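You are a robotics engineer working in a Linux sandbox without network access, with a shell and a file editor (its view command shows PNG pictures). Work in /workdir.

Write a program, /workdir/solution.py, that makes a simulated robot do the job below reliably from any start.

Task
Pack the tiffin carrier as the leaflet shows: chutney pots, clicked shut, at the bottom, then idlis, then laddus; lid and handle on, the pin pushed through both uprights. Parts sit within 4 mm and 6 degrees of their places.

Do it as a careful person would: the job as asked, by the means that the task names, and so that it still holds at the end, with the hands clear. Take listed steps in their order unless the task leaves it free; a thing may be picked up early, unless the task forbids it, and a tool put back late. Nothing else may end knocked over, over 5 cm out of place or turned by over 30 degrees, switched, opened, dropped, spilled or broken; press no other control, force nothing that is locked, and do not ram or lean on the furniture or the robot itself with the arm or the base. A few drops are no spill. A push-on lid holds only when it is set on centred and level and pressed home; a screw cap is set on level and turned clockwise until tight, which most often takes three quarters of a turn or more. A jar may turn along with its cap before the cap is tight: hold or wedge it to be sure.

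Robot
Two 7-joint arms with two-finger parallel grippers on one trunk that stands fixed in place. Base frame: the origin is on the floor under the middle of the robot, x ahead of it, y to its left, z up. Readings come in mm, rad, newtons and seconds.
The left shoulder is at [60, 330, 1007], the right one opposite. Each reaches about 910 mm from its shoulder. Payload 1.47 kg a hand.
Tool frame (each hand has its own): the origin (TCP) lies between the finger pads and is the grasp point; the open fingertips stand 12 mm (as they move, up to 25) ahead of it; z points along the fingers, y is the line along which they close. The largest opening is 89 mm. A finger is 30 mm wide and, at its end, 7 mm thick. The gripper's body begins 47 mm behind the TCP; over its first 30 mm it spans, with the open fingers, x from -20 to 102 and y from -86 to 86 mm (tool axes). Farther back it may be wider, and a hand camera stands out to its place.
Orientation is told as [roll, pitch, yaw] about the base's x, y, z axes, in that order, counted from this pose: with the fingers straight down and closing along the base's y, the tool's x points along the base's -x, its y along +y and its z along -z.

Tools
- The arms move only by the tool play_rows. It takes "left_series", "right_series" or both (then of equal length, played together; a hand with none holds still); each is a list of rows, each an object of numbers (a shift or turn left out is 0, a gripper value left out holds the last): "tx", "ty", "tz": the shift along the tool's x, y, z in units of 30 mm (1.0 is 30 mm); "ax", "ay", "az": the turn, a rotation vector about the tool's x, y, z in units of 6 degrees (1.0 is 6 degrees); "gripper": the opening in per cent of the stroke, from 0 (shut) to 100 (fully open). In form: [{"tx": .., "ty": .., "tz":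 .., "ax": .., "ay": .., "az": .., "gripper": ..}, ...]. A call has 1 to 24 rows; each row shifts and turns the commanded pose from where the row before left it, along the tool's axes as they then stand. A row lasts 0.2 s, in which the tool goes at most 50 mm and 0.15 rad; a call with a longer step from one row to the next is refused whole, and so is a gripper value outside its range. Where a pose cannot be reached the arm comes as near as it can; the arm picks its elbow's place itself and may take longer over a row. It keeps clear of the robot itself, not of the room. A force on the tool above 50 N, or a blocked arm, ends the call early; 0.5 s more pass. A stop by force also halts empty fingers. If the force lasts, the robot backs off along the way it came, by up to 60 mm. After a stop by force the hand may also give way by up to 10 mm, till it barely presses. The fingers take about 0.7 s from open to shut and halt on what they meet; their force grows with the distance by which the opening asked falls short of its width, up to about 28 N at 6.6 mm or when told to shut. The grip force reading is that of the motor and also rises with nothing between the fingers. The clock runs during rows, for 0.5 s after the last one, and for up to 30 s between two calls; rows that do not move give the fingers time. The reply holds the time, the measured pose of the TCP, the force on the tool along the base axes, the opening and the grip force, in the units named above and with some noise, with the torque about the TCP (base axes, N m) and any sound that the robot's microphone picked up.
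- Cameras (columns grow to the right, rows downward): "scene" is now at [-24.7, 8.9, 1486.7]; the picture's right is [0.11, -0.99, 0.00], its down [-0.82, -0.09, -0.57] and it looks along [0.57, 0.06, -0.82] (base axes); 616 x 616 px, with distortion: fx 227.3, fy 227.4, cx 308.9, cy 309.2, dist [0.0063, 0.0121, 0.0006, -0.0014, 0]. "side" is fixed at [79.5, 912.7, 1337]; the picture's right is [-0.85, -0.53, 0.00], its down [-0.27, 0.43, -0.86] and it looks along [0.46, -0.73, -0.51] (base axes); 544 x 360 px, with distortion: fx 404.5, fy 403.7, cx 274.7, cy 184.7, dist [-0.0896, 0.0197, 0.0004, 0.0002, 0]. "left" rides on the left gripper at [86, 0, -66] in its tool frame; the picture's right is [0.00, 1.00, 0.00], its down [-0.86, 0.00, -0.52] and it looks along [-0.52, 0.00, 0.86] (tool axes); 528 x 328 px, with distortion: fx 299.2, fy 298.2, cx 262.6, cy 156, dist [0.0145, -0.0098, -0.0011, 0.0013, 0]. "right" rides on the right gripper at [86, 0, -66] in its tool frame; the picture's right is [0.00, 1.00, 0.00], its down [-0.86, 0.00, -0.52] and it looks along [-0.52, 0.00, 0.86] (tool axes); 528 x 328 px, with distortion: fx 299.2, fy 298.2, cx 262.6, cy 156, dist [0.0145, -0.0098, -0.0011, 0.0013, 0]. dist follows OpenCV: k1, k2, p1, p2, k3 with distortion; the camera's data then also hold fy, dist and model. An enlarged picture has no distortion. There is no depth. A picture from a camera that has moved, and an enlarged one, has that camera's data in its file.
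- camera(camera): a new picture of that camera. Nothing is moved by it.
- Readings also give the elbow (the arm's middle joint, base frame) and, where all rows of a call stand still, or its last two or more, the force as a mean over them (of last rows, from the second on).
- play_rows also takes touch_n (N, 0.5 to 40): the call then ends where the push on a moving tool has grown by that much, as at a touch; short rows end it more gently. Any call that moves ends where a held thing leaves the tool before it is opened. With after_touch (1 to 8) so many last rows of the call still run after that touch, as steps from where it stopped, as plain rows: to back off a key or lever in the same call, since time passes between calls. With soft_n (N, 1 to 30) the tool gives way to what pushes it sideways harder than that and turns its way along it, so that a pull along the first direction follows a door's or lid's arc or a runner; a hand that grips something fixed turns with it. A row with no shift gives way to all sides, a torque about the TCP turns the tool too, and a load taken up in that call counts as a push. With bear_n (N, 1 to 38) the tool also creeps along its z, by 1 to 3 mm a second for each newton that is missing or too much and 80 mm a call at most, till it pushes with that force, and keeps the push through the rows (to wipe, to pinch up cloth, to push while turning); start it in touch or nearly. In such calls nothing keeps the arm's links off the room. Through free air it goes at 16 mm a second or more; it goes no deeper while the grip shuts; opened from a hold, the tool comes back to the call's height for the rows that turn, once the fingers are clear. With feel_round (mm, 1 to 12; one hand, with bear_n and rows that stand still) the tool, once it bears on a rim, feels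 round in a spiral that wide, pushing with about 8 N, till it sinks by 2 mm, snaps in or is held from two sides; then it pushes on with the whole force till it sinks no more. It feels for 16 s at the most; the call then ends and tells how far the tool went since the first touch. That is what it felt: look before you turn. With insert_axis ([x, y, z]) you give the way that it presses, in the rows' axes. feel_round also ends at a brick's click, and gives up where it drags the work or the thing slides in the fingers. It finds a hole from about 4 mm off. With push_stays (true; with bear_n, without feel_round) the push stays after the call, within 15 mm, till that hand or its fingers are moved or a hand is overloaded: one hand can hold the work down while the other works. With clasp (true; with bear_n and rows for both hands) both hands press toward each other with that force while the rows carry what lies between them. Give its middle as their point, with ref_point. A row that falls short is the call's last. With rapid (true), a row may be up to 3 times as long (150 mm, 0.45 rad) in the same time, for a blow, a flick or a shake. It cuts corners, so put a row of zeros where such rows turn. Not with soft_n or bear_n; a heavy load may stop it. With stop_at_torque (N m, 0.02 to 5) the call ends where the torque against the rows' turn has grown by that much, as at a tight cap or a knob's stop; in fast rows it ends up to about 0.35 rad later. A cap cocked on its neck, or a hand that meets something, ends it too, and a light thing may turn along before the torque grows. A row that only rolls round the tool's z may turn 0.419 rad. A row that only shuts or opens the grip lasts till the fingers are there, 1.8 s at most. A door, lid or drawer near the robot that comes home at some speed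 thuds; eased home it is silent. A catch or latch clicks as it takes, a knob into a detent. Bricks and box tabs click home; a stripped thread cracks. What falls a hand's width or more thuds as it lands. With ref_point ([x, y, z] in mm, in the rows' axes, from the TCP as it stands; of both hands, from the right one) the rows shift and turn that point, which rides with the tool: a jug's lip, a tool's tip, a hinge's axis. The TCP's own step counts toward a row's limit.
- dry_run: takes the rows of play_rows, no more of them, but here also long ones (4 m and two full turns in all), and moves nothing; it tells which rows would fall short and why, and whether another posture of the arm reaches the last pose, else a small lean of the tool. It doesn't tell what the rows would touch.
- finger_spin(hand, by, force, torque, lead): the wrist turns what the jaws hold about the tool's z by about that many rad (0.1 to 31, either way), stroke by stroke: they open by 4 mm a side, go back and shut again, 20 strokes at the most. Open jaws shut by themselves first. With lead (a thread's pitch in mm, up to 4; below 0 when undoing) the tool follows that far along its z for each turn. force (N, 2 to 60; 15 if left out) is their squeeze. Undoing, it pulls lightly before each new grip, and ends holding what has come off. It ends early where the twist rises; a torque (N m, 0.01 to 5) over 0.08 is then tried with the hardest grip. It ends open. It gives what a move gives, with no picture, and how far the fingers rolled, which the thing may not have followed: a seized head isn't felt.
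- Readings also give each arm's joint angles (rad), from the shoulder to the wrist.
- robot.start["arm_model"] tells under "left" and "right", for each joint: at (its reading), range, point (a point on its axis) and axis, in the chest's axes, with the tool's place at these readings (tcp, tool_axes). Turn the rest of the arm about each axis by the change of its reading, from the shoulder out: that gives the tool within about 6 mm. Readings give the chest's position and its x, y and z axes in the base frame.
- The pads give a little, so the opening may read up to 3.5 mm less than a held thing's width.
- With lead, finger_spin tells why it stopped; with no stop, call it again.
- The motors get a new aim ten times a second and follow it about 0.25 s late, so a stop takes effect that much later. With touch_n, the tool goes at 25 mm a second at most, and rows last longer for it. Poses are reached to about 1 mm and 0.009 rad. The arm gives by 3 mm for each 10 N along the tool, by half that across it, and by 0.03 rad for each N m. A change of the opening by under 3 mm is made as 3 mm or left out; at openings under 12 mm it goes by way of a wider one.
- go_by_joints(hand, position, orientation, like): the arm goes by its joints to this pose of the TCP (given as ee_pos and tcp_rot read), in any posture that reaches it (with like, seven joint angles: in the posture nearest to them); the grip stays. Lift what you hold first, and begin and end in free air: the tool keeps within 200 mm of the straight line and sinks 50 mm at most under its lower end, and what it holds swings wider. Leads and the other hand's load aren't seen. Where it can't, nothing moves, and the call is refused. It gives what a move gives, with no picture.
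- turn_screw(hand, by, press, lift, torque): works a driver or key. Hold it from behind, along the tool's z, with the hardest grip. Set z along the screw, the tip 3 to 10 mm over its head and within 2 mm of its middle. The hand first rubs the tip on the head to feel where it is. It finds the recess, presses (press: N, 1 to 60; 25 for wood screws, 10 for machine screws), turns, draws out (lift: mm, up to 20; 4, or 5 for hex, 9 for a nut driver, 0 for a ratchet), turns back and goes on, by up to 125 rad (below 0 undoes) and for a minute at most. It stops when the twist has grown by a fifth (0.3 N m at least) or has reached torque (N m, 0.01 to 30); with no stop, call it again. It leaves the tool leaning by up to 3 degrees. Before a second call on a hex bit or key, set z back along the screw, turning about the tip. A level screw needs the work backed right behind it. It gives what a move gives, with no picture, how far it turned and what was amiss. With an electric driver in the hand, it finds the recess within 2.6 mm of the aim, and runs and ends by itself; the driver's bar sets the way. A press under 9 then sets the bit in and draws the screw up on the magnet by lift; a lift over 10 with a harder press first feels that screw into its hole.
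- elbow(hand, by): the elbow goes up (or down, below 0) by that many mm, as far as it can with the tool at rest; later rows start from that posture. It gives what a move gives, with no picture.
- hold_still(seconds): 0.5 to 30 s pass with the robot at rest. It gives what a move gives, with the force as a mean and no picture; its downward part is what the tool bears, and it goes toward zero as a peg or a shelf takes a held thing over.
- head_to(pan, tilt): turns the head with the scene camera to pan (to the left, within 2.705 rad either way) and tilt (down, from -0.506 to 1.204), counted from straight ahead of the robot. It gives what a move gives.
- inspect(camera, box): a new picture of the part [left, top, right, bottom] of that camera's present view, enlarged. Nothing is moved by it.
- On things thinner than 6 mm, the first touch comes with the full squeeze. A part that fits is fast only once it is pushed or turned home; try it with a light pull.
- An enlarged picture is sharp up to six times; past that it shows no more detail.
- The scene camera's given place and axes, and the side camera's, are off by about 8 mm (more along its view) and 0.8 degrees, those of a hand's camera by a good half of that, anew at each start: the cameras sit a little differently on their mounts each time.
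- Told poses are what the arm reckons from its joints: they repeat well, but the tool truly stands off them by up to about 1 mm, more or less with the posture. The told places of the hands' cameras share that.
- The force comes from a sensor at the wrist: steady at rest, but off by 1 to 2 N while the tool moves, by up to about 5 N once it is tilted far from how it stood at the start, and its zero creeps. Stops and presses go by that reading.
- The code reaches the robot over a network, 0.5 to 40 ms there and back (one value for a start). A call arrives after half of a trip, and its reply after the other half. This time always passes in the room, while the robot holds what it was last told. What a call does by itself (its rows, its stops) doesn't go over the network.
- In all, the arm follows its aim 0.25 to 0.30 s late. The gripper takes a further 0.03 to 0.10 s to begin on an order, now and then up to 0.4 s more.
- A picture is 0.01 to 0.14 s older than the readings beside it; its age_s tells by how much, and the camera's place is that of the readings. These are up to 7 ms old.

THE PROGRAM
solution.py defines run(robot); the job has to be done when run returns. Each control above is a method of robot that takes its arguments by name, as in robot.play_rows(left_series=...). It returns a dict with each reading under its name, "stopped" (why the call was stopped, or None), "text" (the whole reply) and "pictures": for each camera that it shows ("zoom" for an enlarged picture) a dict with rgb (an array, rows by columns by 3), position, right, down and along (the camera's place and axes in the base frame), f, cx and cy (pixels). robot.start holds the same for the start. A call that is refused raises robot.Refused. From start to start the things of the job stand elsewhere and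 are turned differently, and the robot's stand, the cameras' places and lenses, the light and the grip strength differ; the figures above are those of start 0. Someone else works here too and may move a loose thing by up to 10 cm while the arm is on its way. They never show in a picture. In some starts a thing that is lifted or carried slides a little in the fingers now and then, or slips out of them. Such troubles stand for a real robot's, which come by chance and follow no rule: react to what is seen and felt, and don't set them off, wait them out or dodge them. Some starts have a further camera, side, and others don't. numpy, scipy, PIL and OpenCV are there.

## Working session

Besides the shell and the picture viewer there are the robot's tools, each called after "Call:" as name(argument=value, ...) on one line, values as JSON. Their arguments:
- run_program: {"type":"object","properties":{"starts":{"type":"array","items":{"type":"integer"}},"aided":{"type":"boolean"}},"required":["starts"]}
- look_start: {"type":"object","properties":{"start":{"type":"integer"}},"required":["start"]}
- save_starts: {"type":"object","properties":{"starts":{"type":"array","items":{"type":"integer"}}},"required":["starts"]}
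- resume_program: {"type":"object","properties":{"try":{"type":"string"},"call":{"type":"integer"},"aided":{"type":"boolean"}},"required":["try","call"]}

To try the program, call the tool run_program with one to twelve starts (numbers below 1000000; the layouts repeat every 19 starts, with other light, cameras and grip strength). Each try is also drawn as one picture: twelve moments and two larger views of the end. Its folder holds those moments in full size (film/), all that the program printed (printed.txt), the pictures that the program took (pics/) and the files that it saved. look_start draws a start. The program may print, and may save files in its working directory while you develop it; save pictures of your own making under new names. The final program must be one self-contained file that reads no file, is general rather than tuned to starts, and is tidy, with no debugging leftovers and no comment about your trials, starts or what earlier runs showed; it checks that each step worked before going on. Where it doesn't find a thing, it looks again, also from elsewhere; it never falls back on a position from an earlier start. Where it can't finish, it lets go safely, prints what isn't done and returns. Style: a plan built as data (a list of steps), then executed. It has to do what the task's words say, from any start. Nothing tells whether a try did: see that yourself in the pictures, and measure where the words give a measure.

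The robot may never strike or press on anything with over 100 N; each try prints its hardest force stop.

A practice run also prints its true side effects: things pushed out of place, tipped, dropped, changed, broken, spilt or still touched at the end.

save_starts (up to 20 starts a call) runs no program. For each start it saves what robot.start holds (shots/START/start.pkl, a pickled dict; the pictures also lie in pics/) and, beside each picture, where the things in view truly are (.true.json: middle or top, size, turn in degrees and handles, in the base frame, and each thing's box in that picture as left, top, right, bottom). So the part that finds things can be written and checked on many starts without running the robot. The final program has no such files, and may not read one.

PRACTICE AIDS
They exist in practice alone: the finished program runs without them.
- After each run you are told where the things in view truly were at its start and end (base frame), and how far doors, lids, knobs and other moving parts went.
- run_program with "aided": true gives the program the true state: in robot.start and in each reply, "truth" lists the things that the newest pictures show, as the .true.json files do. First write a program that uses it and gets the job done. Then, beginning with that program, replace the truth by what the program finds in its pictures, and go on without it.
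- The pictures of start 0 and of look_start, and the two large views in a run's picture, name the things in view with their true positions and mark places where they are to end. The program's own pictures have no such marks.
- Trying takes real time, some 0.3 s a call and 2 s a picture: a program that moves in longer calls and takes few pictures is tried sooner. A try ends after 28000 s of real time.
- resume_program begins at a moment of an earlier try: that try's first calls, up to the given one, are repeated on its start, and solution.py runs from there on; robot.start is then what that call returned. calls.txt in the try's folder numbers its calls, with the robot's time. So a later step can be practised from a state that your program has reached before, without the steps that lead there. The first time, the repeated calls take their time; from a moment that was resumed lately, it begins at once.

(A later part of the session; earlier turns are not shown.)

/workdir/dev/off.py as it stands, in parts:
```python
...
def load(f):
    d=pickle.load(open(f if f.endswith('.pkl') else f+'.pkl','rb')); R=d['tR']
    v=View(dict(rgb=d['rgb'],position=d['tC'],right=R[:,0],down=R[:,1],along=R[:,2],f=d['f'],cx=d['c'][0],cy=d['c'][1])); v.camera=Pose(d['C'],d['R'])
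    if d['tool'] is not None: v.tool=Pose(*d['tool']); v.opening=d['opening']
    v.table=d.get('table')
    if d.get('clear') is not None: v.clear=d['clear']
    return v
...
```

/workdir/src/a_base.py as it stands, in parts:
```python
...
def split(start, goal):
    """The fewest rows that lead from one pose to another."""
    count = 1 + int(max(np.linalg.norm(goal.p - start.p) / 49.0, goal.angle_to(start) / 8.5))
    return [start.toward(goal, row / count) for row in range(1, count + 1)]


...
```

View /tmp/a.png

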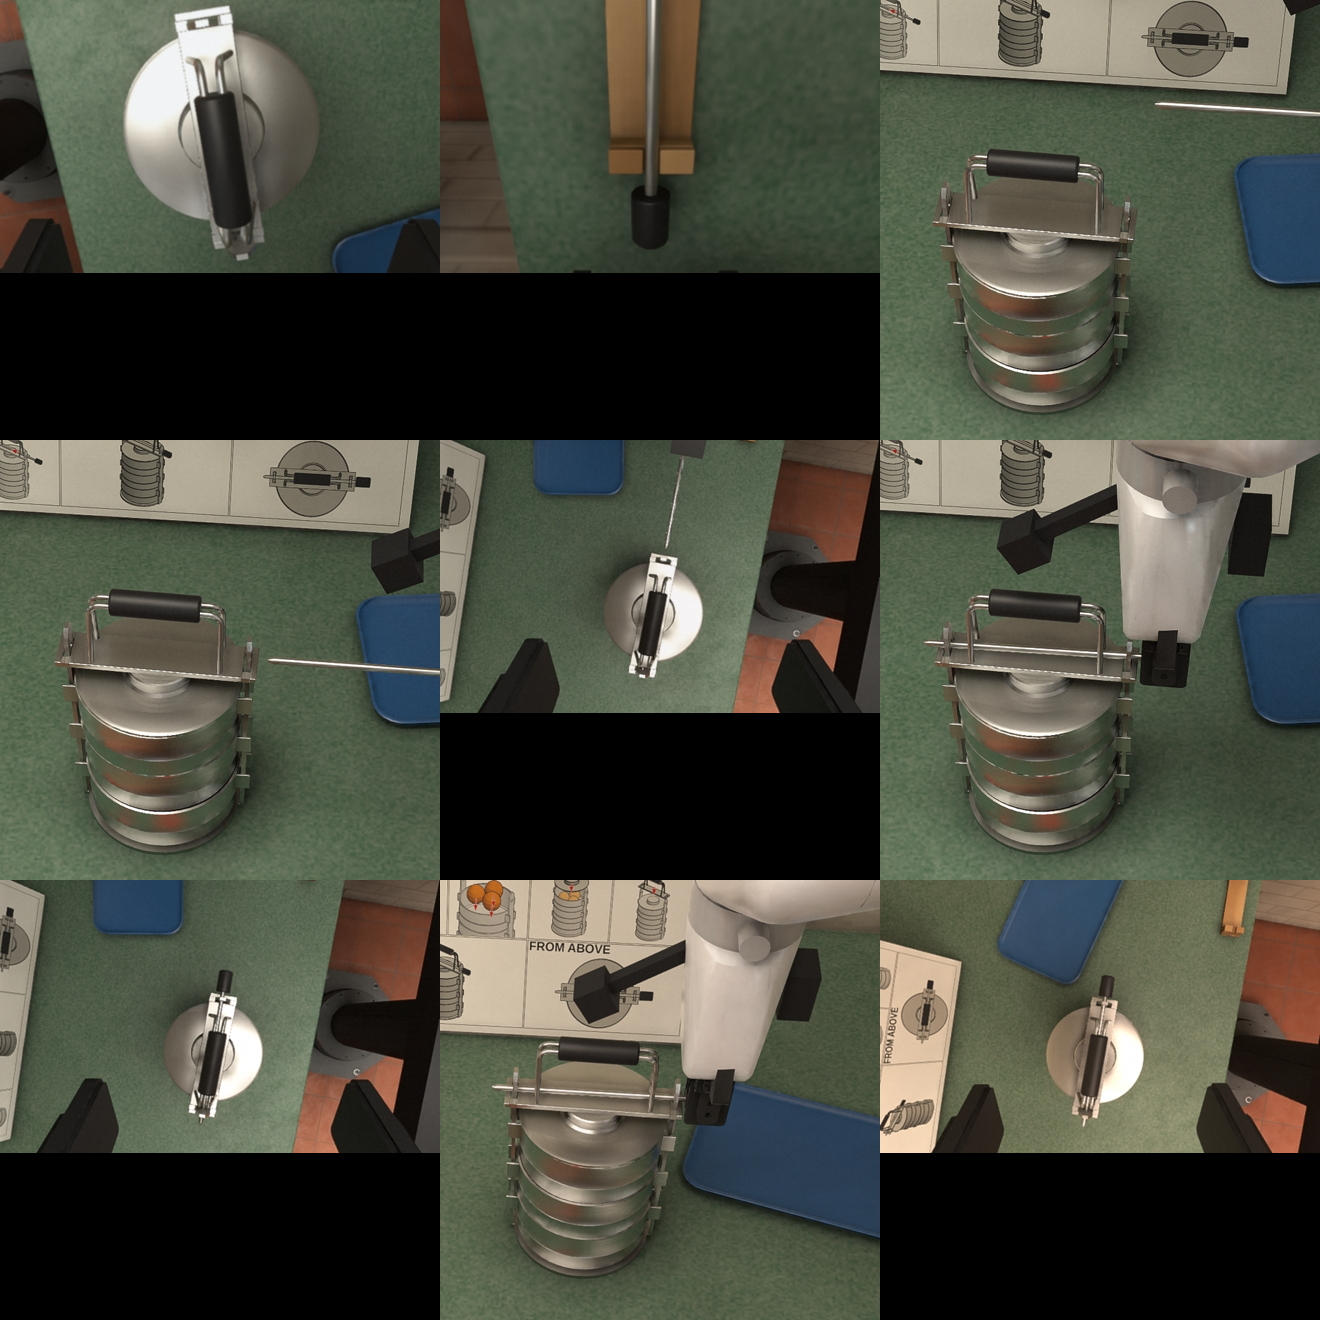

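```bash
cd /workdir; cat /tmp/s1.py; for r in runs/067_start* runs/062_start*; do echo $r; grep -iE "check (click on cap|pack pot|put tin 1)" $r/log.txt | tail -3 | cut -c1-120; done
```

```text
import re,glob,sys,numpy as np,collections
num=lambda s:np.array([float(x) for x in s.split()])
U=collections.defaultdict(list); F=collections.defaultdict(list)
for f in sorted(sum((glob.glob(f'runs/{a}/log.txt') for a in sys.argv[1:]),[])):
    last={}; cam=None
    for l in open(f):
        if l.startswith('====='): st=int(l.split()[1])
        m=re.match(r'\d+ PIC (scene|left|right)',l)
        if m: cam=m[1]
        m=re.search(r'fit upright.*sup ([\d.]+) share ([\d.]+) ERR frame \[(.*?)\] (-?\d+)',l)
        if m and float(m[2])>0.25 and float(m[1])>0.32: U['head' if cam=='scene' else 'hand',0 if st<3 else 1 if st<11 else 2 if st<15 else 3].append([*num(m[3])[:2],float(m[4])])
        m=re.search(r'(?i)check (\w+ \w*\s?(pot|cap|idli|laddu) \d) seen \[(.*?)\] TRUE \[(.*?)\]',l)
        if m: last[m[1]]=(m[2],num(m[3])[:2],num(m[4])[:2],f[5:16])
    for k,v in last.items(): F[v[0]].append(v[1:])
np.set_printoptions(precision=1,suppress=True,linewidth=200)
for k in sorted(U): a=np.array(U[k]); print(k,len(a),'mean',a.mean(0),'sd',a.std(0),'p95',np.percentile(abs(a),95,axis=0))
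for k,v in F.items():
    s=np.array([x[0] for x in v]); t=np.array([x[1] for x in v]); d=np.linalg.norm(t,axis=1)
    print(k,len(v),'true mean',t.mean(0),'sd',t.std(0),'seen-true sd',(s-t).std(0),'worst',[(round(d[i],1),v[i][2]) for i in np.argsort(-d)[:6]])
runs/067_start126
  check click on cap 1 seen [ 0.2 -0.3  0. ] TRUE [ -0.4   0.5 -25. ] yaw 49.0 tilt 0 
  check click on cap 2 seen [0.7 0.6 0. ] TRUE [  0.4  -0.  -25. ] yaw -13.0 tilt 0 
  CHECK click on cap 3 seen [0.2 0.2 0. ] TRUE [  1.3   0.5 -25. ] yaw -1.0 tilt 0 
runs/067_start138
  check click on cap 1 seen [-1.6  0.6  0. ] TRUE [ -1.8   0.1 -25. ] yaw -7.0 tilt 0 
  check click on cap 2 seen [ 1.7 -1.1  0. ] TRUE [  2.4  -2.  -25. ] yaw 76.0 tilt 0 
  CHECK click on cap 3 seen [-0.1  1.6  0. ] TRUE [  0.3   2.2 -25. ] yaw 79.0 tilt 0 
runs/067_start139
  check click on cap 1 seen [-0.1 -1.7  0. ] TRUE [ -0.1  -2.1 -25. ] yaw 81.0 tilt 0 
  check click on cap 2 seen [0.7 0.7 0. ] TRUE [  1.4   1.1 -25. ] yaw -13.0 tilt 0 
  CHECK click on cap 3 seen [-3.   1.2  0. ] TRUE [ -2.9   2.5 -25. ] yaw 64.0 tilt 0 
runs/067_start140
  check click on cap 1 seen [ 0.5  0.2 -0. ] TRUE [  0.9   0.9 -25. ] yaw -61.0 tilt 0 
  check click on cap 2 seen [-0.1 -0.3 -0. ] TRUE [ -0.6  -0.  -25. ] yaw 24.0 tilt 0 
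  CHECK click on cap 3 seen [-0.9  0.6 -0. ] TRUE [  0.4   0.  -25. ] yaw -88.0 tilt 0 
runs/067_start141
  check click on cap 1 seen [-0.3  0.4  0. ] TRUE [  0.1   1.4 -25. ] yaw 57.0 tilt 0 
  check click on cap 2 seen [ 0.6 -0.   0. ] TRUE [  0.4  -1.  -25. ] yaw 42.0 tilt 0 
  CHECK click on cap 3 seen [-1.1  1.1  0. ] TRUE [ -0.1   0.9 -25. ] yaw 80.0 tilt 0 
runs/067_start306
  check click on cap 1 seen [-0.7 -0.7  0. ] TRUE [ -1.8   0.1 -25. ] yaw 80.0 tilt 0 
  check click on cap 2 seen [ 1.7 -1.   0. ] TRUE [  1.4  -2.  -25. ] yaw -88.0 tilt 0 
  CHECK click on cap 3 seen [-0.2  2.   0. ] TRUE [  1.1   2.7 -25. ] yaw 35.0 tilt 0 
runs/067_start326
  check click on cap 1 seen [-0.3 -1.6  0. ] TRUE [  0.3  -2.2 -25. ] yaw -73.0 tilt 0 
  check click on cap 2 seen [1.8 0.2 0. ] TRUE [  1.4   1.  -25. ] yaw -57.0 tilt 0 
  CHECK click on cap 3 seen [-2.3  1.3  0. ] TRUE [ -2.3   0.7 -25. ] yaw 41.0 tilt 0 
runs/067_start332
  check click on cap 1 seen [ 0.4 -1.7  0. ] TRUE [  1.6  -1.9 -25. ] yaw -75.0 tilt 0 
  check click on cap 2 seen [0.8 1.1 0. ] TRUE [  0.4   2.  -25. ] yaw 80.0 tilt 0 
  CHECK click on cap 3 seen [-2.  2.  0.] TRUE [ -2.3   0.7 -25. ] yaw -60.0 tilt 0 
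runs/067_start338
  check click on cap 1 seen [-0.5 -1.3  0. ] TRUE [  0.1  -1.2 -25. ] yaw 13.0 tilt 0 
  check click on cap 2 seen [ 1.4 -0.7  0. ] TRUE [  1.7   0.4 -25. ] yaw -17.0 tilt 0 
  CHECK click on cap 3 seen [-1.3  0.4  0. ] TRUE [ -1.    0.8 -25. ] yaw 84.0 tilt 0 
runs/067_start360
  check click on cap 1 seen [-1.5 -1.7  0. ] TRUE [ -0.5  -1.4 -25. ] yaw -64.0 tilt 0 
  check click on cap 2 seen [-0.  -0.9  0. ] TRUE [  0.6  -1.4 -25. ] yaw 62.0 tilt 0 
  CHECK click on cap 3 seen [-1.3 -0.6  0. ] TRUE [ -0.2  -0.2 -25. ] yaw -20.0 tilt 0 
runs/067_start362
  check click on cap 1 seen [-1.2 -0.6  0. ] TRUE [ -1.8   0.1 -25. ] yaw 84.0 tilt 0 
  check click on cap 2 seen [ 1.3 -1.3  0. ] TRUE [  1.4  -2.  -25. ] yaw -82.0 tilt 0 
  CHECK click on cap 3 seen [ 0.4 -0.   0. ] TRUE [  1.3   0.5 -25. ] yaw 79.0 tilt 0 
runs/067_start371
  check click on cap 1 seen [-0.1  1.1  0. ] TRUE [ -0.4   0.5 -25. ] yaw 65.0 tilt 0 
  check click on cap 2 seen [ 0.7 -1.4  0. ] TRUE [  1.4  -1.  -25. ] yaw -35.0 tilt 0 
  CHECK click on cap 3 seen [-0.3  1.1  0. ] TRUE [ -0.1   0.9 -25. ] yaw -10.0 tilt 0 
runs/062_start125
  check click on cap 1 seen [ 0.3 -0.4  0. ] TRUE [ -0.1  -0.9 -25. ] yaw -36.0 tilt 0 
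  check click on cap 2 seen [0.7 0.6 0. ] TRUE [  1.4   1.  -25. ] yaw -29.0 tilt 0 
  CHECK click on cap 3 seen [-0.8 -0.   0. ] TRUE [ -0.9   0.4 -25. ] yaw 75.0 tilt 0 
runs/062_start126
runs/062_start127
  check click on cap 1 seen [ 0.5 -1.3  0. ] TRUE [  1.2  -2.2 -25. ] yaw 60.0 tilt 0 
  check click on cap 2 seen [0.1 1.7 0. ] TRUE [  0.4   2.5 -25. ] yaw -12.0 tilt 0 
  CHECK click on cap 3 seen [-1.6  0.   0. ] TRUE [ -1.8   0.4 -25. ] yaw 11.0 tilt 0 
runs/062_start128
  check click on cap 1 seen [-1.8 -0.8  0. ] TRUE [ -2.3  -0.7 -25. ] yaw -7.0 tilt 0 
  check click on cap 2 seen [ 0.9 -0.8  0. ] TRUE [  1.4  -1.  -25. ] yaw -26.0 tilt 0 
  CHECK click on cap 3 seen [-0.5  1.2  0. ] TRUE [  0.3   2.2 -25. ] yaw 60.0 tilt 0 
runs/062_start129
  check click on cap 1 seen [ 0.3 -1.   0. ] TRUE [ -0.1  -0.9 -25. ] yaw 13.0 tilt 0 
  check click on cap 2 seen [0.6 0.2 0. ] TRUE [  1.4   0.  -25. ] yaw -17.0 tilt 0 
  CHECK click on cap 3 seen [-1.2  0.1  0. ] TRUE [ -0.9   0.4 -25. ] yaw -4.0 tilt 0 
runs/062_start130
  check click on cap 1 seen [ 1.1 -1.7  0. ] TRUE [  2.1  -1.  -25. ] yaw 19.0 tilt 0 
  check click on cap 2 seen [1.3 1.4 0. ] TRUE [  0.4   3.  -25. ] yaw 33.0 tilt 0 
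  CHECK click on cap 3 seen [-0.9  1.   0. ] TRUE [ -0.9   0.4 -25. ] yaw -83.0 tilt 0 
runs/062_start131
  check click on cap 1 seen [-1.7 -0.3  0. ] TRUE [ -3.2  -0.2 -25. ] yaw -18.0 tilt 0 
  check click on cap 2 seen [ 1.6 -2.1  0. ] TRUE [  1.4  -3.  -25. ] yaw 7.0 tilt 0 
  CHECK click on cap 3 seen [0.7 0.3 0. ] TRUE [  0.8   1.4 -25. ] yaw 28.0 tilt 0 
runs/062_start132
  check click on cap 1 seen [-1.6 -2.   0. ] TRUE [ -0.9  -2.3 -25. ] yaw -49.0 tilt 0 
  check click on cap 2 seen [ 0.3 -1.1  0. ] TRUE [  1.6  -1.3 -25. ] yaw 60.0 tilt 0 
  CHECK click on cap 3 seen [-0.9  0.4  0. ] TRUE [ -0.8   0.7 -25. ] yaw -21.0 tilt 0 
runs/062_start133
  check click on cap 1 seen [-0.7 -0.9  0. ] TRUE [ -1.8   0.1 -25. ] yaw 75.0 tilt 0 
  check click on cap 2 seen [ 0.9 -0.3  0. ] TRUE [  0.4  -2.  -25. ] yaw -65.0 tilt 0 
  CHECK click on cap 3 seen [1.  0.4 0. ] TRUE [  2.3  -1.2 -25. ] yaw 0.0 tilt 0 
runs/062_start134
  check click on cap 1 seen [-1.3 -1.3  0. ] TRUE [ -1.4  -0.8 -25. ] yaw -78.0 tilt 0 
  check click on cap 2 seen [1.6 0.  0. ] TRUE [  1.4  -0.5 -25. ] yaw -80.0 tilt 0 
  CHECK click on cap 3 seen [0.3 1.3 0. ] TRUE [  1.3   1.  -25. ] yaw 82.0 tilt 0 
runs/062_start135
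  check click on cap 1 seen [-1.7 -2.3  0. ] TRUE [ -1.9  -2.1 -25. ] yaw -86.0 tilt 0 
  check click on cap 2 seen [0.5 0.4 0. ] TRUE [  1.4   0.  -25. ] yaw 88.0 tilt 0 
  CHECK click on cap 3 seen [-0.4  0.5  0. ] TRUE [ -0.1   0.9 -25. ] yaw -70.0 tilt 0 
runs/062_start137
  check click on cap 1 seen [-0.9 -1.5  0. ] TRUE [ -1.9  -2.1 -25. ] yaw -7.0 tilt 0 
  check click on cap 2 seen [ 1.9 -0.9  0. ] TRUE [  2.4  -1.  -25. ] yaw -80.0 tilt 0 
  CHECK click on cap 3 seen [-1.5  0.9  0. ] TRUE [ -0.6   1.7 -25. ] yaw 81.0 tilt 0 
```

```bash
cd /workdir; sed -n 75,275p src/e_world.py
```

```text
def solids_of(things):
    return [solid for thing in things for solid in thing.solids]


class World:
    """The table and the things on it."""

    def __init__(self, top):
        self.top, self.things = top, []
        self.wall = Thing("wall", standing([600, top[:, 1].min() + 5.0, self.z]))

    @property
    def z(self):
        return self.top[0, 2]

    def loose(self, kind):
        return [thing for thing in self.things if thing.kind == kind and not thing.packed]

    def fallen(self, kind):
        return [thing for form in forms_of(kind)[1:] for thing in self.loose(form)]

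    def packed(self, *kinds):
        return [thing for thing in self.things if thing.packed and (not kinds or thing.kind in kinds)]

    @property
    def frame(self):
        return self.packed("frame")[0]

    @property
    def tier(self):
        """The uppermost of the frame, the tins in it and the lid."""
        return max(self.packed("frame", "tin", "lid"), key=lambda thing: thing.pose.p[2])

    @property
    def contents(self):
        """What is to be seen in the uppermost tin."""
        covered = [self.pot_at(cap.pose) for cap in self.packed("cap")]
        return [thing for thing in self.packed(*SMALL)
                if thing.pose.p[2] > self.tier.pose.p[2] and thing not in covered]

    @property
    def missing(self):
        """How many of each kind are not accounted for."""
        return {kind: sign.count - sum(thing.kind in forms_of(kind) for thing in self.things)
                for kind, sign in SIGNS.items() if kind not in FALLEN}

    @property
    def skyline(self):
        return self.z + (FRAME_HEIGHT + 34.0 if self.packed("handle") else FRAME_HEIGHT)

    def floor_at(self, place):
        return self.z + TRAY_FLOOR * any(tray.gap_to(place) < 0 for tray in self.loose("tray"))

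    def from_wall(self, place):
        return place[1] - self.wall.pose.p[1]

    def obstacles(self, place, but=None):
        """The things round a place, the nearest first: the points of each, and the margin to keep from them."""
        found = []
        for thing in [*self.things, self.wall]:
            cloud = np.vstack(thing.solids)
            cloud = cloud[np.linalg.norm((cloud - place)[:, :2], axis=1) < 100.0 + 1.2 * (cloud[:, 2] - place[2])]
            if len(cloud) and thing is not but:
                found.append((cloud, MARGINS.get(thing.kind, 0.0)))
        return sorted(found, key=lambda entry: np.linalg.norm(entry[0] - place - 40.0 * UP, axis=1).min())

    def room_chart(self, but):
        """A chart of how far each spot of the table lies from its edge and from all things but these."""
        chart = Chart(self.top.min(0) - 10, self.top.max(0) + 10, 2.0)
        free = cv2.fillConvexPoly(np.zeros(chart.shape, np.uint8), np.int32((self.top[:, :2] - chart.low) / 2.0), 1)
        for thing in self.things:
            if thing not in but:
                cv2.fillConvexPoly(free, np.int32(np.round((thing.footprint - chart.low) / 2.0)), 0)
        room = 2.0 * cv2.distanceTransform(free, cv2.DIST_L2, 5)
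        return lambda places: sample(room, (np.asarray(places)[..., :2] - chart.low) / 2.0)

    # ---- places in the carrier

    def seat(self, step):
        """Where a step's thing belongs. A tin has some play in the frame, and what lies in it shares a part of that."""
        play = (self.tier.pose.p - self.frame.pose.p) * [1, 1, 0]
        return self.frame.pose.shifted(0.6 * play * (step.kind in SMALL)) * step.spot

    def inward(self, kind, place):
        return INWARD.get(kind, 0.0) * heading(bearing(self.tier.pose.p - place.p))

    def pot_at(self, place):
        return min(self.packed("pot"), key=lambda pot: apart(pot.pose.p, place.p))

    def room_for_cap(self, pot):
        """The spot near a pot's middle at which a cap best clears its neighbours and the tin's wall."""
        def away(thing):
            return np.linalg.norm((spots - thing.pose.p)[:, :2], axis=1)

        spots = pot.pose.p + square(3.0, 0.15)
        gaps = [away(other) - 2 * CAP_RADIUS for other in self.packed("pot") if other is not pot]
        gaps = np.array([TIN_INNER - CAP_RADIUS - away(self.tier), *gaps])
        return spots[np.argmin(0.3 * away(pot) ** 2 + np.sum(np.minimum(gaps - 1.0, 0) ** 2, 0)), :2]

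    # ---- measuring

    def note(self, thing, pose):
        """Notes where a thing is; a shut pot goes with its cap."""
        if thing.kind == "cap" and thing.packed and (pot := self.pot_at(pose)).shut:
            pot.pose = standing([*pose.p[:2], pot.pose.p[2]])
        thing.pose = pose

    def find(self, view, thing, reach=8.0, turn=6.0, needed=0.3):
        """Measures a thing near where it was, or, with no reach, anywhere in its tin. Returns whether it was seen."""
        pose = thing.pose if reach else Pose([*self.tier.pose.p[:2], thing.pose.p[2]], thing.pose.R)
        if thing.packed and thing.kind in SMALL:
            limit = apart(pose.p, view.camera.p) + 10.0 if reach else np.inf
            in_front = [other for other in self.contents if other is not thing
                        and other.pose.p[2] > pose.p[2] - 2 and apart(other.pose.p, view.camera.p) < limit]
            view = view.without(solids_of(in_front), 0.5)
            view.confine(self.tier.pose(circle(TIN_INNER - 1.0, TIN_HEIGHT)))
            view.by_hue = thing.kind != "cap"
        pose, sureness = locate([view], thing.kind, pose, reach or 36.0, turn)
        seen = sureness > max(needed, 0.6 * SIGNS[thing.kind].sure)
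        if seen:
            self.note(thing, pose)
        return seen

    def move_carrier(self, thing, pose):
        """Notes that a packed thing is now at that pose, and all others with it."""
        change = standing(pose.p, pose.yaw) * standing(thing.pose.p, thing.pose.yaw).inverse()
        for other in self.packed():
            other.pose = change * other.pose

    def measure_carrier(self, views, reach=6.0, turn=4.0):
        """Measures the carrier's place by its uppermost tier, then its turn. Returns whether it was there."""
        outline = {"frame": disc_outline, "tin": rim_outline, "lid": lid_outline}[self.tier.kind]
        bared = [view.without(solids_of(self.packed("handle", "pin")), 0.5) for view in views]
        pose, support, share = centre(bared, outline, self.tier.pose, reach)
        if support < (0.3 if reach < 20.0 else 0.4) or share * len(views) < 0.15:
            return False
        self.move_carrier(self.tier, pose)
        by_handle = any(handle.checked for handle in self.packed("handle"))
        measure, views = (self.measure_handle, views) if by_handle else (self.measure_uprights, bared)
        return measure(views, turn, 0.32) or measure(views, 90.0, 0.45) or measure(views, turn, 0.22)

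    def measure_uprights(self, views, turn, needed):
        """Measures the frame by what is in view of its uprights. Returns False if they are seen not to be there."""
        tier, frame = self.tier, self.frame
        above = FRAME_FLOOR if tier is frame else tier.pose.p[2] - self.z + (TIN_HEIGHT if tier.kind == "tin" else 6.0)
        outline, pose = functools.partial(upright_outline, above=above, crest=4.5), frame.pose
        tops = [pose(block([x, -7, 174], [x, 7, FRAME_HEIGHT])) for x in (-UPRIGHT, UPRIGHT)]
        shows_turn = tier is frame or all(best_view(views, top).shows(top).mean() > 0.4 for top in tops)
        play = np.array([1.0, 0.35]) * (0.01 if tier is frame else 1.0)          # of the frame round its tier
        if shows_turn:
            turns = spun(Pose([*tier.pose.p[:2], self.z], pose.R), turn, 0.8)
            pose = search(best_view(views, np.vstack(tops)), outline, turns,
                          square(2.0, 1.0, (play * pose.R[:, :2]).T), 1.0)
        pose, support, share = fit(views, outline, pose, (*play, 0, 0, 0, 3.0 if shows_turn else 0.01), reach=1.3)
        if share * len(views) < 0.25:
            return turn < 90.0
        if support > needed:
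            self.move_carrier(frame, Pose(frame.pose.p, pose.R))
            frame.pose = pose
        return support > needed or not shows_turn

    def measure_handle(self, views, turn, needed):
        """Measures the carrier by its handle, whose slots hold the uprights. Returns whether that was seen."""
        handle, frame = self.packed("handle")[0], self.frame
        views = [view.without(solids_of(self.packed("pin")), 0.5) for view in views]
        pose = search(best_view(views, handle.solids[0]), handle_outline, spun(handle.pose, turn, 1.0),
                      square(2.0, 1.0), 1.0)
        pose, support, _ = fit(views, handle_outline, pose, (2, 2, 0, 0, 0, 3), reach=1.2)
        if support > needed:
            self.move_carrier(handle, pose)
            frame.pose = standing([*pose.p[:2], self.z], frame.pose.yaw + wrap(pose.yaw - frame.pose.yaw, 180))
        return support > needed

    def measure_lugs(self, view):
        """Measures how the uppermost tin is turned."""
        tin, view = self.tier, view.without(self.frame.solids[1:], 0.5)
        near, far = (fit([view], lug_outline, pose, (0, 0, 0, 0, 0, 2), 1.5)
                     for pose in (tin.pose, search(view, lug_outline, spun(tin.pose, 45.0, 1.0))))
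        tin.pose = (far if far[1] > max(near[1] + 0.1, 0.4) else near)[0]

    def take_in(self, views):
        """Adds the missing things that the views show."""
        for view in views:
            view.hide(solids_of(self.packed() + self.loose("leaflet")), 2.0)
        for thing in scan(views, self.top, self.missing, self.things):
            thing.packed = thing.kind == "frame"
            self.things.append(thing)
        for tray, kind in itertools.product(self.loose("tray"), SMALL):
            for thing in self.loose(kind):
                thing.pose = Pose([*thing.pose.p[:2], self.floor_at(thing.pose.p)], tray.pose.R)
```

```bash
cd /workdir; cat > /tmp/t1.py <<'P'
import re,glob,sys,pickle,numpy as np
np.set_printoptions(precision=1,suppress=True,linewidth=200)
A=[]
for r in sorted(glob.glob('runs/067_start*')+glob.glob('runs/062_start*')):
    st=None; pic={}
    for l in open(r+'/log.txt'):
        if l.startswith('====='): st=int(l.split()[1])
        m=re.match(r'(\d+) PIC (left|right|scene)',l)
        if m and st is not None and 2<=st<=10: pic.setdefault(st,[]).append(int(m[1]))
    row=[]
    for s in range(2,10):
        out=None
        for n in pic.get(s,[])[::-1]:
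            try: v=pickle.load(open(f'{r}/v/{n:03d}.pkl','rb'))
            except: continue
            T=v['truth']; T=T['things'] if isinstance(T,dict) else T
            F=[t for t in T or [] if 'frame' in t['name']]
            if not F: continue
            f=np.array(F[0]['centre'][:2]); N=[t for t in T if 'tin' in t['name'].split() and np.linalg.norm(t['centre'][:2]-f)<10]
            if N: out=np.array(N[0]['centre'][:2])-f; break
        row.append(out if out is not None else np.array([np.nan]*2))
    print(r[5:],' '.join('%2.0f,%2.0f |'%tuple(x) for x in row)); A.append(row)
print(np.nanmean(A,0).T); print(np.nanstd(A,0).T)
P
python3 /tmp/t1.py
```

```text
062_start125  1, 0 |  1, 0 |  1, 0 |  1, 0 |  1, 0 |  1, 0 |  1, 0 | nan,nan |
062_start126 nan,nan | nan,nan | nan,nan | nan,nan | nan,nan | nan,nan | nan,nan | nan,nan |
062_start127  1, 0 |  1, 0 |  1, 0 |  1, 0 |  1, 2 |  1, 2 |  1, 1 |  1, 1 |
062_start128  0, 0 |  0, 0 |  0, 0 |  0, 0 |  0, 0 |  1,-1 |  1,-1 | nan,nan |
062_start129  1,-1 |  1,-1 |  1,-1 |  1,-1 |  1, 0 |  1, 0 |  1, 0 | nan,nan |
062_start130  1,-1 |  1,-1 |  1,-1 |  1,-1 |  0, 1 |  0, 1 |  0, 1 |  0, 1 |
062_start131  0, 0 |  0, 0 | -1, 0 |  0, 0 |  1, 0 |  2,-2 |  1,-2 | nan,nan |
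062_start132  1, 0 |  1, 0 |  1, 0 |  1, 0 |  1, 0 |  2, 0 |  1, 0 | nan,nan |
062_start133  0,-2 |  0,-1 |  0,-1 |  0,-1 |  0,-1 |  0,-2 |  0,-2 |  0,-1 |
062_start134  1, 1 |  1, 1 |  1, 1 |  1, 1 |  0, 1 |  2, 1 |  0, 0 | nan,nan |
062_start135  1,-1 |  1,-1 |  1,-1 |  1,-1 |  1,-1 |  1, 0 |  1, 0 | nan,nan |
062_start137  1, 0 |  1, 0 |  1, 0 |  1, 0 |  1,-1 |  2,-1 |  2,-1 | nan,nan |
067_start126  0,-1 |  0,-1 |  0,-1 |  0,-1 |  0,-1 |  0, 0 |  0,-1 |  1, 0 |
067_start138  1,-1 |  1,-1 |  1,-1 |  1,-1 |  0, 0 |  1,-1 |  1,-1 | nan,nan |
067_start139  0,-1 |  0,-1 |  0,-1 |  0,-1 |  0, 0 |  2, 0 |  1, 0 | nan,nan |
067_start140  0,-1 |  0,-1 |  0,-1 |  0,-1 |  0,-1 |  0,-1 |  0,-1 | nan,nan |
067_start141 -1, 0 |  0, 0 |  0, 0 |  0, 0 | -1,-1 |  0,-1 |  0, 0 |  0, 0 |
067_start306  0,-1 |  0,-1 |  0,-1 |  0,-1 |  0,-1 |  0,-1 |  0,-2 |  1,-2 |
067_start326  0, 0 |  0, 0 |  0, 0 |  0, 0 |  0, 1 |  1, 1 |  1, 1 | nan,nan |
067_start332  0, 2 |  0, 2 |  0, 2 |  0, 2 | -1, 2 |  0, 2 |  0, 2 |  0, 1 |
067_start338  0,-1 |  0,-1 |  0,-1 |  0,-1 |  1, 0 |  1, 0 |  1, 0 | nan,nan |
067_start360  0, 0 |  0, 0 |  0, 0 |  0, 0 |  0,-1 |  0,-1 |  0,-1 | nan,nan |
067_start362  1,-1 |  1,-1 |  1,-1 |  1,-1 |  1,-1 |  1,-1 |  1,-1 | nan,nan |
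067_start371  1, 0 |  1, 0 |  1, 0 |  1, 0 |  0, 0 |  0, 0 |  0, 0 |  0, 0 |
[[ 0.4  0.5  0.4  0.5  0.3  0.8  0.6  0.4]
 [-0.4 -0.3 -0.3 -0.3 -0.1 -0.2 -0.3  0. ]]
[[0.6 0.5 0.6 0.5 0.6 0.8 0.6 0.5]
 [0.8 0.8 0.8 0.8 0.9 1.1 1.  1. ]]
```

```bash
cd /workdir; cat src/f_plan.py
```

```text
# ---------------------------------------------------------------- planning grasps

EASY_REACH = 620.0                             # from a shoulder, seen from above
CARRIER_YAW = -90.0                            # the pin then goes in from the right
ALL_ROUND = tuple(range(0, 360, 15))
MOST_TILT = 55.0                               # of the tool, with the hand still clear of the table
TIPPING = 72.0                                 # a pot that is set down tipped so far drops onto its next side


@dataclass(frozen=True)
class Grip:
    """How a kind of thing is held."""
    width: float
    height: float                              # of the grasp point, over the thing's origin
    tips: float                                # how far the fingertips reach past the grasp point
    stations: tuple = ((0, 0, 0),)             # x and y of the grasp point, and the tool's yaw
    spins: tuple = ALL_ROUND                   # turns that leave the thing as it was
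    leans: tuple = (0, -4, 4, -8, 8, -12, 12, -16, 16, -22, 22)
    rolls: tuple = (0,)
    shifts: tuple = (0,)                       # of the fingers along their own width
    ground: float = -99.0                      # the fingertips' corners stay above this height
    least: float = -99.0                       # and still reach this far past the grasp point
    room: float = 16.0                         # the fingers come down this much wider than the thing
    release: float = 16.0                      # and let go this much wider

    def holds(self, over_floor=0.0):
        """The ways to hold a thing that lies so high over the table or the tray, as the tool's pose in its frame."""
        tips = square(1.0, 1.0) * [15.0, (self.width + self.room) / 2 + 6.7, 0] + tip_ahead(self.width) * UP
        for (x, y, yaw), lean, roll, shift in itertools.product(self.stations, self.leans, self.rolls, self.shifts):
            hold = tool_pose([x, y, self.height], yaw, lean, roll) * Pose([shift, 0, self.tips - tip_ahead(self.width)])
            lift = max(0.0, max(self.ground, 0.8 - over_floor) - hold(tips)[:, 2].min())
            if self.tips - lift > self.least:
                yield hold.raised(lift)


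FACETS = 90.0 + 11.25 * np.arange(-2.5, 3)     # a tin's wall is made of flat strips; the fingers take one by its middle
RIM_STATIONS = tuple((*(56.2 * heading(azimuth))[:2], azimuth + side) for azimuth in FACETS for side in (-90, 90))
EITHER_WAY = ((0, 0, 0), (0, 0, 180))
GRIPS = {
    "frame": Grip(3, 162, 14, ((UPRIGHT, 0, 90), (UPRIGHT, 0, -90)), (0, 180), (0, -10, 10, -20, 20), room=26),
    "tin": Grip(5.2, 36, 12, RIM_STATIONS, (0, 180), (0, -10, 10, -20, 20), room=22),
    "pot": Grip(44, 22, 8, shifts=(-3, 3), release=4),
    "cap": Grip(49.5, 4, 3, shifts=(-3, 3), ground=0.8, room=14, release=3.6),
    "idli": Grip(48, 13, 7, spins=tuple(range(0, 360, 36)), shifts=(-2.5, 2.5), ground=4, room=9, release=4),
    "laddu": Grip(38, 17, 7, spins=tuple(range(0, 360, 36)), shifts=(-4, 4), room=10, release=4),
    "lid": Grip(48, 15, 3.5, leans=(0, -6, 6, -12, 12), ground=10),
    "handle": Grip(18, BAR_HEIGHT, 15, spins=(0, 180), leans=(0, -10, 10), rolls=(0, -10, 10, -20, 20), room=20),
    "pin": Grip(16, 0, 13, ((-5, 0, 180),), (0,), (0, -10, 10, -20, 20), (0, -10, 10, -20, 20),
                least=3.5, room=18, release=12),
    "upturned pot": Grip(44, 18, 8, EITHER_WAY, leans=(0, -22, -30, 45)),
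    "tipped pot": Grip(44, POT_RADIUS, 8, EITHER_WAY, (0,), (0, -22, -30, 45)),
    "tipped handle": Grip(18, BAR_RADIUS, 7, EITHER_WAY, (0,), (0, -10, 10), room=20),
}


@dataclass
class Move:
    """One thing's way from where it is to a place."""
    arm: Arm
    thing: Thing
    grasp: Pose                                # the tool in the thing's frame
    opening: float                             # of the fingers as they come down on it
    place: Pose
    spin: Pose                                 # the thing in the frame of its place
    cost: float


def clearance(tool, boxes, cloud):
    """How far the points stay from these boxes of the tool frame; below 0 some lie inside."""
    local = np.float32(tool.R.T @ (cloud - tool.p).T)
    local = local[:, np.all((local.T > boxes[:, 0].min(0) - 20) & (local.T < boxes[:, 1].max(0) + 20), 1)]
    if local.size == 0:
        return 20.0
    middles, halves = np.float32(boxes.mean(1)).T, np.float32(boxes[:, 1] - boxes[:, 0]).T / 2
    outside = np.abs(local[:, None] - middles[..., None]) - halves[..., None]
    deepest = float(outside.max(0).min())
    return deepest if deepest < 0 else float(np.sqrt(np.sum(np.maximum(outside, 0) ** 2, 0).min()))


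@functools.lru_cache(maxsize=32)
def hand_boxes(opening):
    return np.vstack([finger_boxes(opening), BODY_BOXES])


def cruising(world, tool, load=None):
    """The tool's pose raised till the fingers, and a load given in the tool frame, pass over everything."""
    points = block([-16, -40, 0], [16, 40, 25], 100) if load is None else np.vstack([load, [0, 0, 25]])
    return tool.raised(world.skyline + 13.0 - tool(points)[:, 2].min())


def off_wall(world, arm, tool):
    """The tool's pose, swung about the shoulder till the arm has room to turn without its elbow meeting the wall."""
    swings = [tool] + [arm.swung(tool, UP, angle) for angle in range(3, 46, 3)]
    clear = (pose for pose in swings if world.from_wall(pose.p) > 380.0 or pose.p[2] > world.z + WALL_HEIGHT)
    return next(clear, swings[-1])


def reaches(world, arm, tool):
    """How easily an arm reaches a pose with its wrist clear of the wall: below 0 it does not."""
    return min(arm.slack(tool), 2 * (world.from_wall(tool([0, 0, -WRIST_BACK])) - WRIST_BULGE - 10.0))


def crowding(tool, boxes, obstacles, give=0.0):
    """How tight it is for the hand among the obstacles, of which those without a margin may give way by so much."""
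    cost = 0.0
    for cloud, margin in obstacles:
        gap = clearance(tool, boxes, cloud) - margin
        if gap < (0.0 if margin else -give):
            return np.inf
        cost += max(0.0, 8.0 / (gap + 2.0) - 0.5) if gap > 0 else 3.5 - 3.0 * gap
    return cost


def straining(world, arm, tool, load, obstacles):
    """How hard it is for an arm to come down to a tool pose with that load; infinite where it cannot."""
    slack = min(reaches(world, arm, tool), arm.slack(tool.raised(LIFT)))
    if slack < 3.0 or tool.tilt > MOST_TILT:
        return np.inf
    high, cost = cruising(world, tool, load), 40.0 / (slack + 5.0)
    inward = arm.within_reach(high).p - high.p
    if not inward.any():
        return cost
    boxes = np.vstack([hand_boxes(60.0), [[load.min(0), load.max(0)]]])
    return cost + 0.02 * np.linalg.norm(inward) + crowding(tool.raised(LIFT + 10).shifted(inward), boxes, obstacles)


def plan_move(world, arms, thing, place, failed=()):
    """The least awkward way to bring a thing to a place in one grasp, or None; it shuns tool poses that have failed."""
    def cheapest(pose, turns, opening, obstacles, give, budget):
        """For each arm, the cost and the turn of the best way to hold the thing at that pose."""
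        choice, boxes = {arm: (budget[arm], None) for arm in arms if budget[arm] > 0}, hand_boxes(opening)
        for turn in (Pose([0, 0, 0], pose.R.T @ turned(angle) @ pose.R) for angle in turns if choice):
            tool = pose * turn * hold
            tight = crowding(tool, boxes, obstacles, give)
            tight += sum(2.0 for other in failed if apart(tool.p, other.p) < 20.0 and tool.angle_to(other) < 7.0)
            for arm in (arm for arm in choice if tight < choice[arm][0]):
                cost = tight + straining(world, arm, tool, load, obstacles)
                choice[arm] = (cost, turn) if cost < choice[arm][0] else choice[arm]
        return {arm: found for arm, found in choice.items() if found[1]}

    grip, best = GRIPS[thing.kind], None
    at_pick, at_place = world.obstacles(thing.pose.p, thing), world.obstacles(place.p, thing)
    if thing.kind in INWARD and world.frame.gap_to(place.p) < 0:
        at_place.append((np.vstack(world.frame.solids[1:]) - world.inward(thing.kind, place), 1.0))
    spins = ALL_ROUND if thing.kind in ROUND or place.tilt > 45.0 else grip.spins
    opening, give = (grip.width + grip.release, 2.5) if thing.packed else (grip.width + grip.room, 0.5)
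    arms = [arm for arm in arms if max(apart(pose.p, arm.shoulder) for pose in (thing.pose, place)) < 860.0]
    for hold in grip.holds(thing.pose.p[2] - world.floor_at(thing.pose.p)):
        load, ceiling = hold.inverse()(np.vstack(SOLIDS[thing.kind])[::5]), best.cost if best else 1e3
        base = {arm: 0.08 * hold.tilt + 0.01 * max(0.0, apart(thing.pose.p, arm.shoulder) - 500.0) for arm in arms}
        budget = {arm: ceiling - base[arm] for arm in arms}
        placing = cheapest(place, spins, grip.width + grip.release, at_place, 2.5, budget)
        budget = {arm: ceiling - base[arm] - placing[arm][0] if arm in placing else 0.0 for arm in arms}
        for arm, (picking, at) in cheapest(thing.pose, grip.spins, opening, at_pick, give, budget).items():
            cost = base[arm] + placing[arm][0] + picking
            if best is None or cost < best.cost:
                best = Move(arm, thing, at * hold, opening, place, placing[arm][1] * at.inverse(), cost)
    return best


def free_spots(world, arms, thing):
    """Places on the table where a thing could be set down to be taken anew, the best first."""
    places = world.frame.pose.p + square(300, 20)
    room = world.room_chart([thing])(places) - np.linalg.norm(np.vstack(SOLIDS[thing.kind])[:, :2], axis=1).max()
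    stretch = np.array([max(apart(place, arm.shoulder) for arm in arms) for place in places])
    costs = (np.maximum(stretch - EASY_REACH, 0) + 3 * np.maximum(30 - room, 0)
             + 0.1 * np.linalg.norm(places - thing.pose.p, axis=1))
    return [standing(places[k], CARRIER_YAW).raised(14.0 * (thing.kind == "pin"))
            for k in np.argsort(costs) if room[k] > 8.0]


def plan_tipping(world, arms, pot):
    """A move that sets a fallen pot down so far tipped that it ends a quarter turn nearer to upright; or None."""
    tipped = Pose([0, 0, 0], turned(pitch=-TIPPING))
    cloud = tipped(SOLIDS[pot.kind][0])
    resting = tipped.shifted([-cloud[:, 0].mean(), 0, -cloud[:, 2].min()])
    moves = [plan_move(world, arms, pot, spot * resting) for spot in free_spots(world, arms, pot)[:40:4]]
    return min(filter(None, moves), key=lambda move: move.cost, default=None)


def plan_toppling(world, arms, handle):
    """An arm, and the poses between which its shut fingers draw a fallen handle's plate over by its edge; or None."""
    edge, best = standing((handle.pose * FALLEN[handle.kind][1])([0, -15, 0]), handle.pose.yaw), (np.inf, None)
    if world.room_chart([handle])(edge(block([-69, -36, 0], [69, 0, 0]))).min() < 3.0:
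        return None
    for arm, end, yaw in itertools.product(arms, (-63, 63), (-90, 90)):
        start, goal = (edge * tool_pose([end, y, tip_ahead(0.0)], yaw) for y in (0, -32))
        low = goal.raised(world.z + 3.0 - edge.p[2])
        if (slack := min(reaches(world, arm, tool) for tool in (start.raised(LIFT), low))) > 3.0:
            cost = 40.0 / slack + sum(crowding(tool, hand_boxes(0), world.obstacles(tool.p, handle))
                                      for tool in (start, low))
            best = (cost, (arm, start, goal)) if cost < best[0] else best
    return best[1]


def carrier_spot(world, arms, shunned=None):
    """Where the carrier should stand for both hands to work on it, away from a shunned spot; the way has to be free."""
    start = world.frame.pose.p
    room = world.room_chart(world.packed())
    places = start + square(200, 5)
    ways = start + np.linspace(0, 1, 25)[:, None, None] * (places - start)
    radius = 68.0 if world.packed("tin") else 64.5
    free = room(ways).min(0) >= min(radius + 4.0, room(start[None])[0] - 0.5)
    costs = sum(np.maximum(np.linalg.norm((places - arm.shoulder)[:, :2], axis=1) - EASY_REACH, 0) ** 2 / 50
                for arm in arms)
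    costs += np.maximum(radius + 25 - room(places), 0) ** 2 / 20 + 0.05 * np.linalg.norm(places - start, axis=1)
    costs[len(places) // 2] -= 12.0
    if shunned is not None:
        gaps = np.linalg.norm((ways - shunned)[..., :2], axis=-1)
        costs += 20.0 * (np.maximum(190.0 - gaps[-1], 0) + gaps[0] - gaps.min(0))
    return standing(places[np.where(free, costs, np.inf).argmin()], CARRIER_YAW)


def plan_carry(world, arms, goal):
    """The arm, its hold on an upright, and the carrier's poses on the way to goal; or None."""
    start, grip, best = world.frame.pose, GRIPS["frame"], (np.inf, None)
    obstacles = [np.vstack(thing.solids) for thing in world.things if not thing.packed]
    for turn in [wrap(goal.yaw - start.yaw + half) for half in ((0,) if world.packed("pot") else (0, 180))]:
        rows = max(np.linalg.norm(goal.p - start.p) / 10.0, abs(turn) / 4.0)
        way = [standing(start.p + s * (goal.p - start.p), start.yaw + s * turn) for s in [0, *gently(rows)]]
        for arm, hold, spin in itertools.product(arms, grip.holds(), grip.spins):
            hold = standing([0, 0, 0], spin) * hold
            tools = [pose * hold for pose in way]
            slack = min(reaches(world, arm, tool) for tool in [*tools[::2], tools[0].raised(40), tools[-1].raised(40)])
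            cost = 40.0 / (slack + 5.0) + 0.15 * hold.tilt + 0.01 * abs(turn) if slack > 3.0 else np.inf
            if cost < best[0] and min(clearance(tool, hand_boxes(30), c)
                                      for tool in tools[::3] for c in obstacles) > 8.0:
                best = (cost, (arm, hold, way))
    return best[1]


def vantages(world, arms, target, distance, yaws=range(0, 360, 20), leans=(20,)):
    """Arms and tool poses from which a hand camera sees a target; first those that are near and easy to reach."""
    found = []
    for arm, yaw, lean in itertools.product(arms, yaws, leans):
        pose = viewpoint(target, distance, yaw, lean)
        slack = reaches(world, arm, pose)
        if slack > 8.0 and cruising(world, pose).p[2] < pose.p[2]:
            way = 0.3 * np.linalg.norm(pose.p - arm.aim.p) + 0.5 * abs(arm.twist(pose) - arm.twist(arm.aim))
            found.append((way + 1000.0 / slack, arm, pose))
    return [entry[1:] for entry in sorted(found, key=lambda entry: entry[0])]
```

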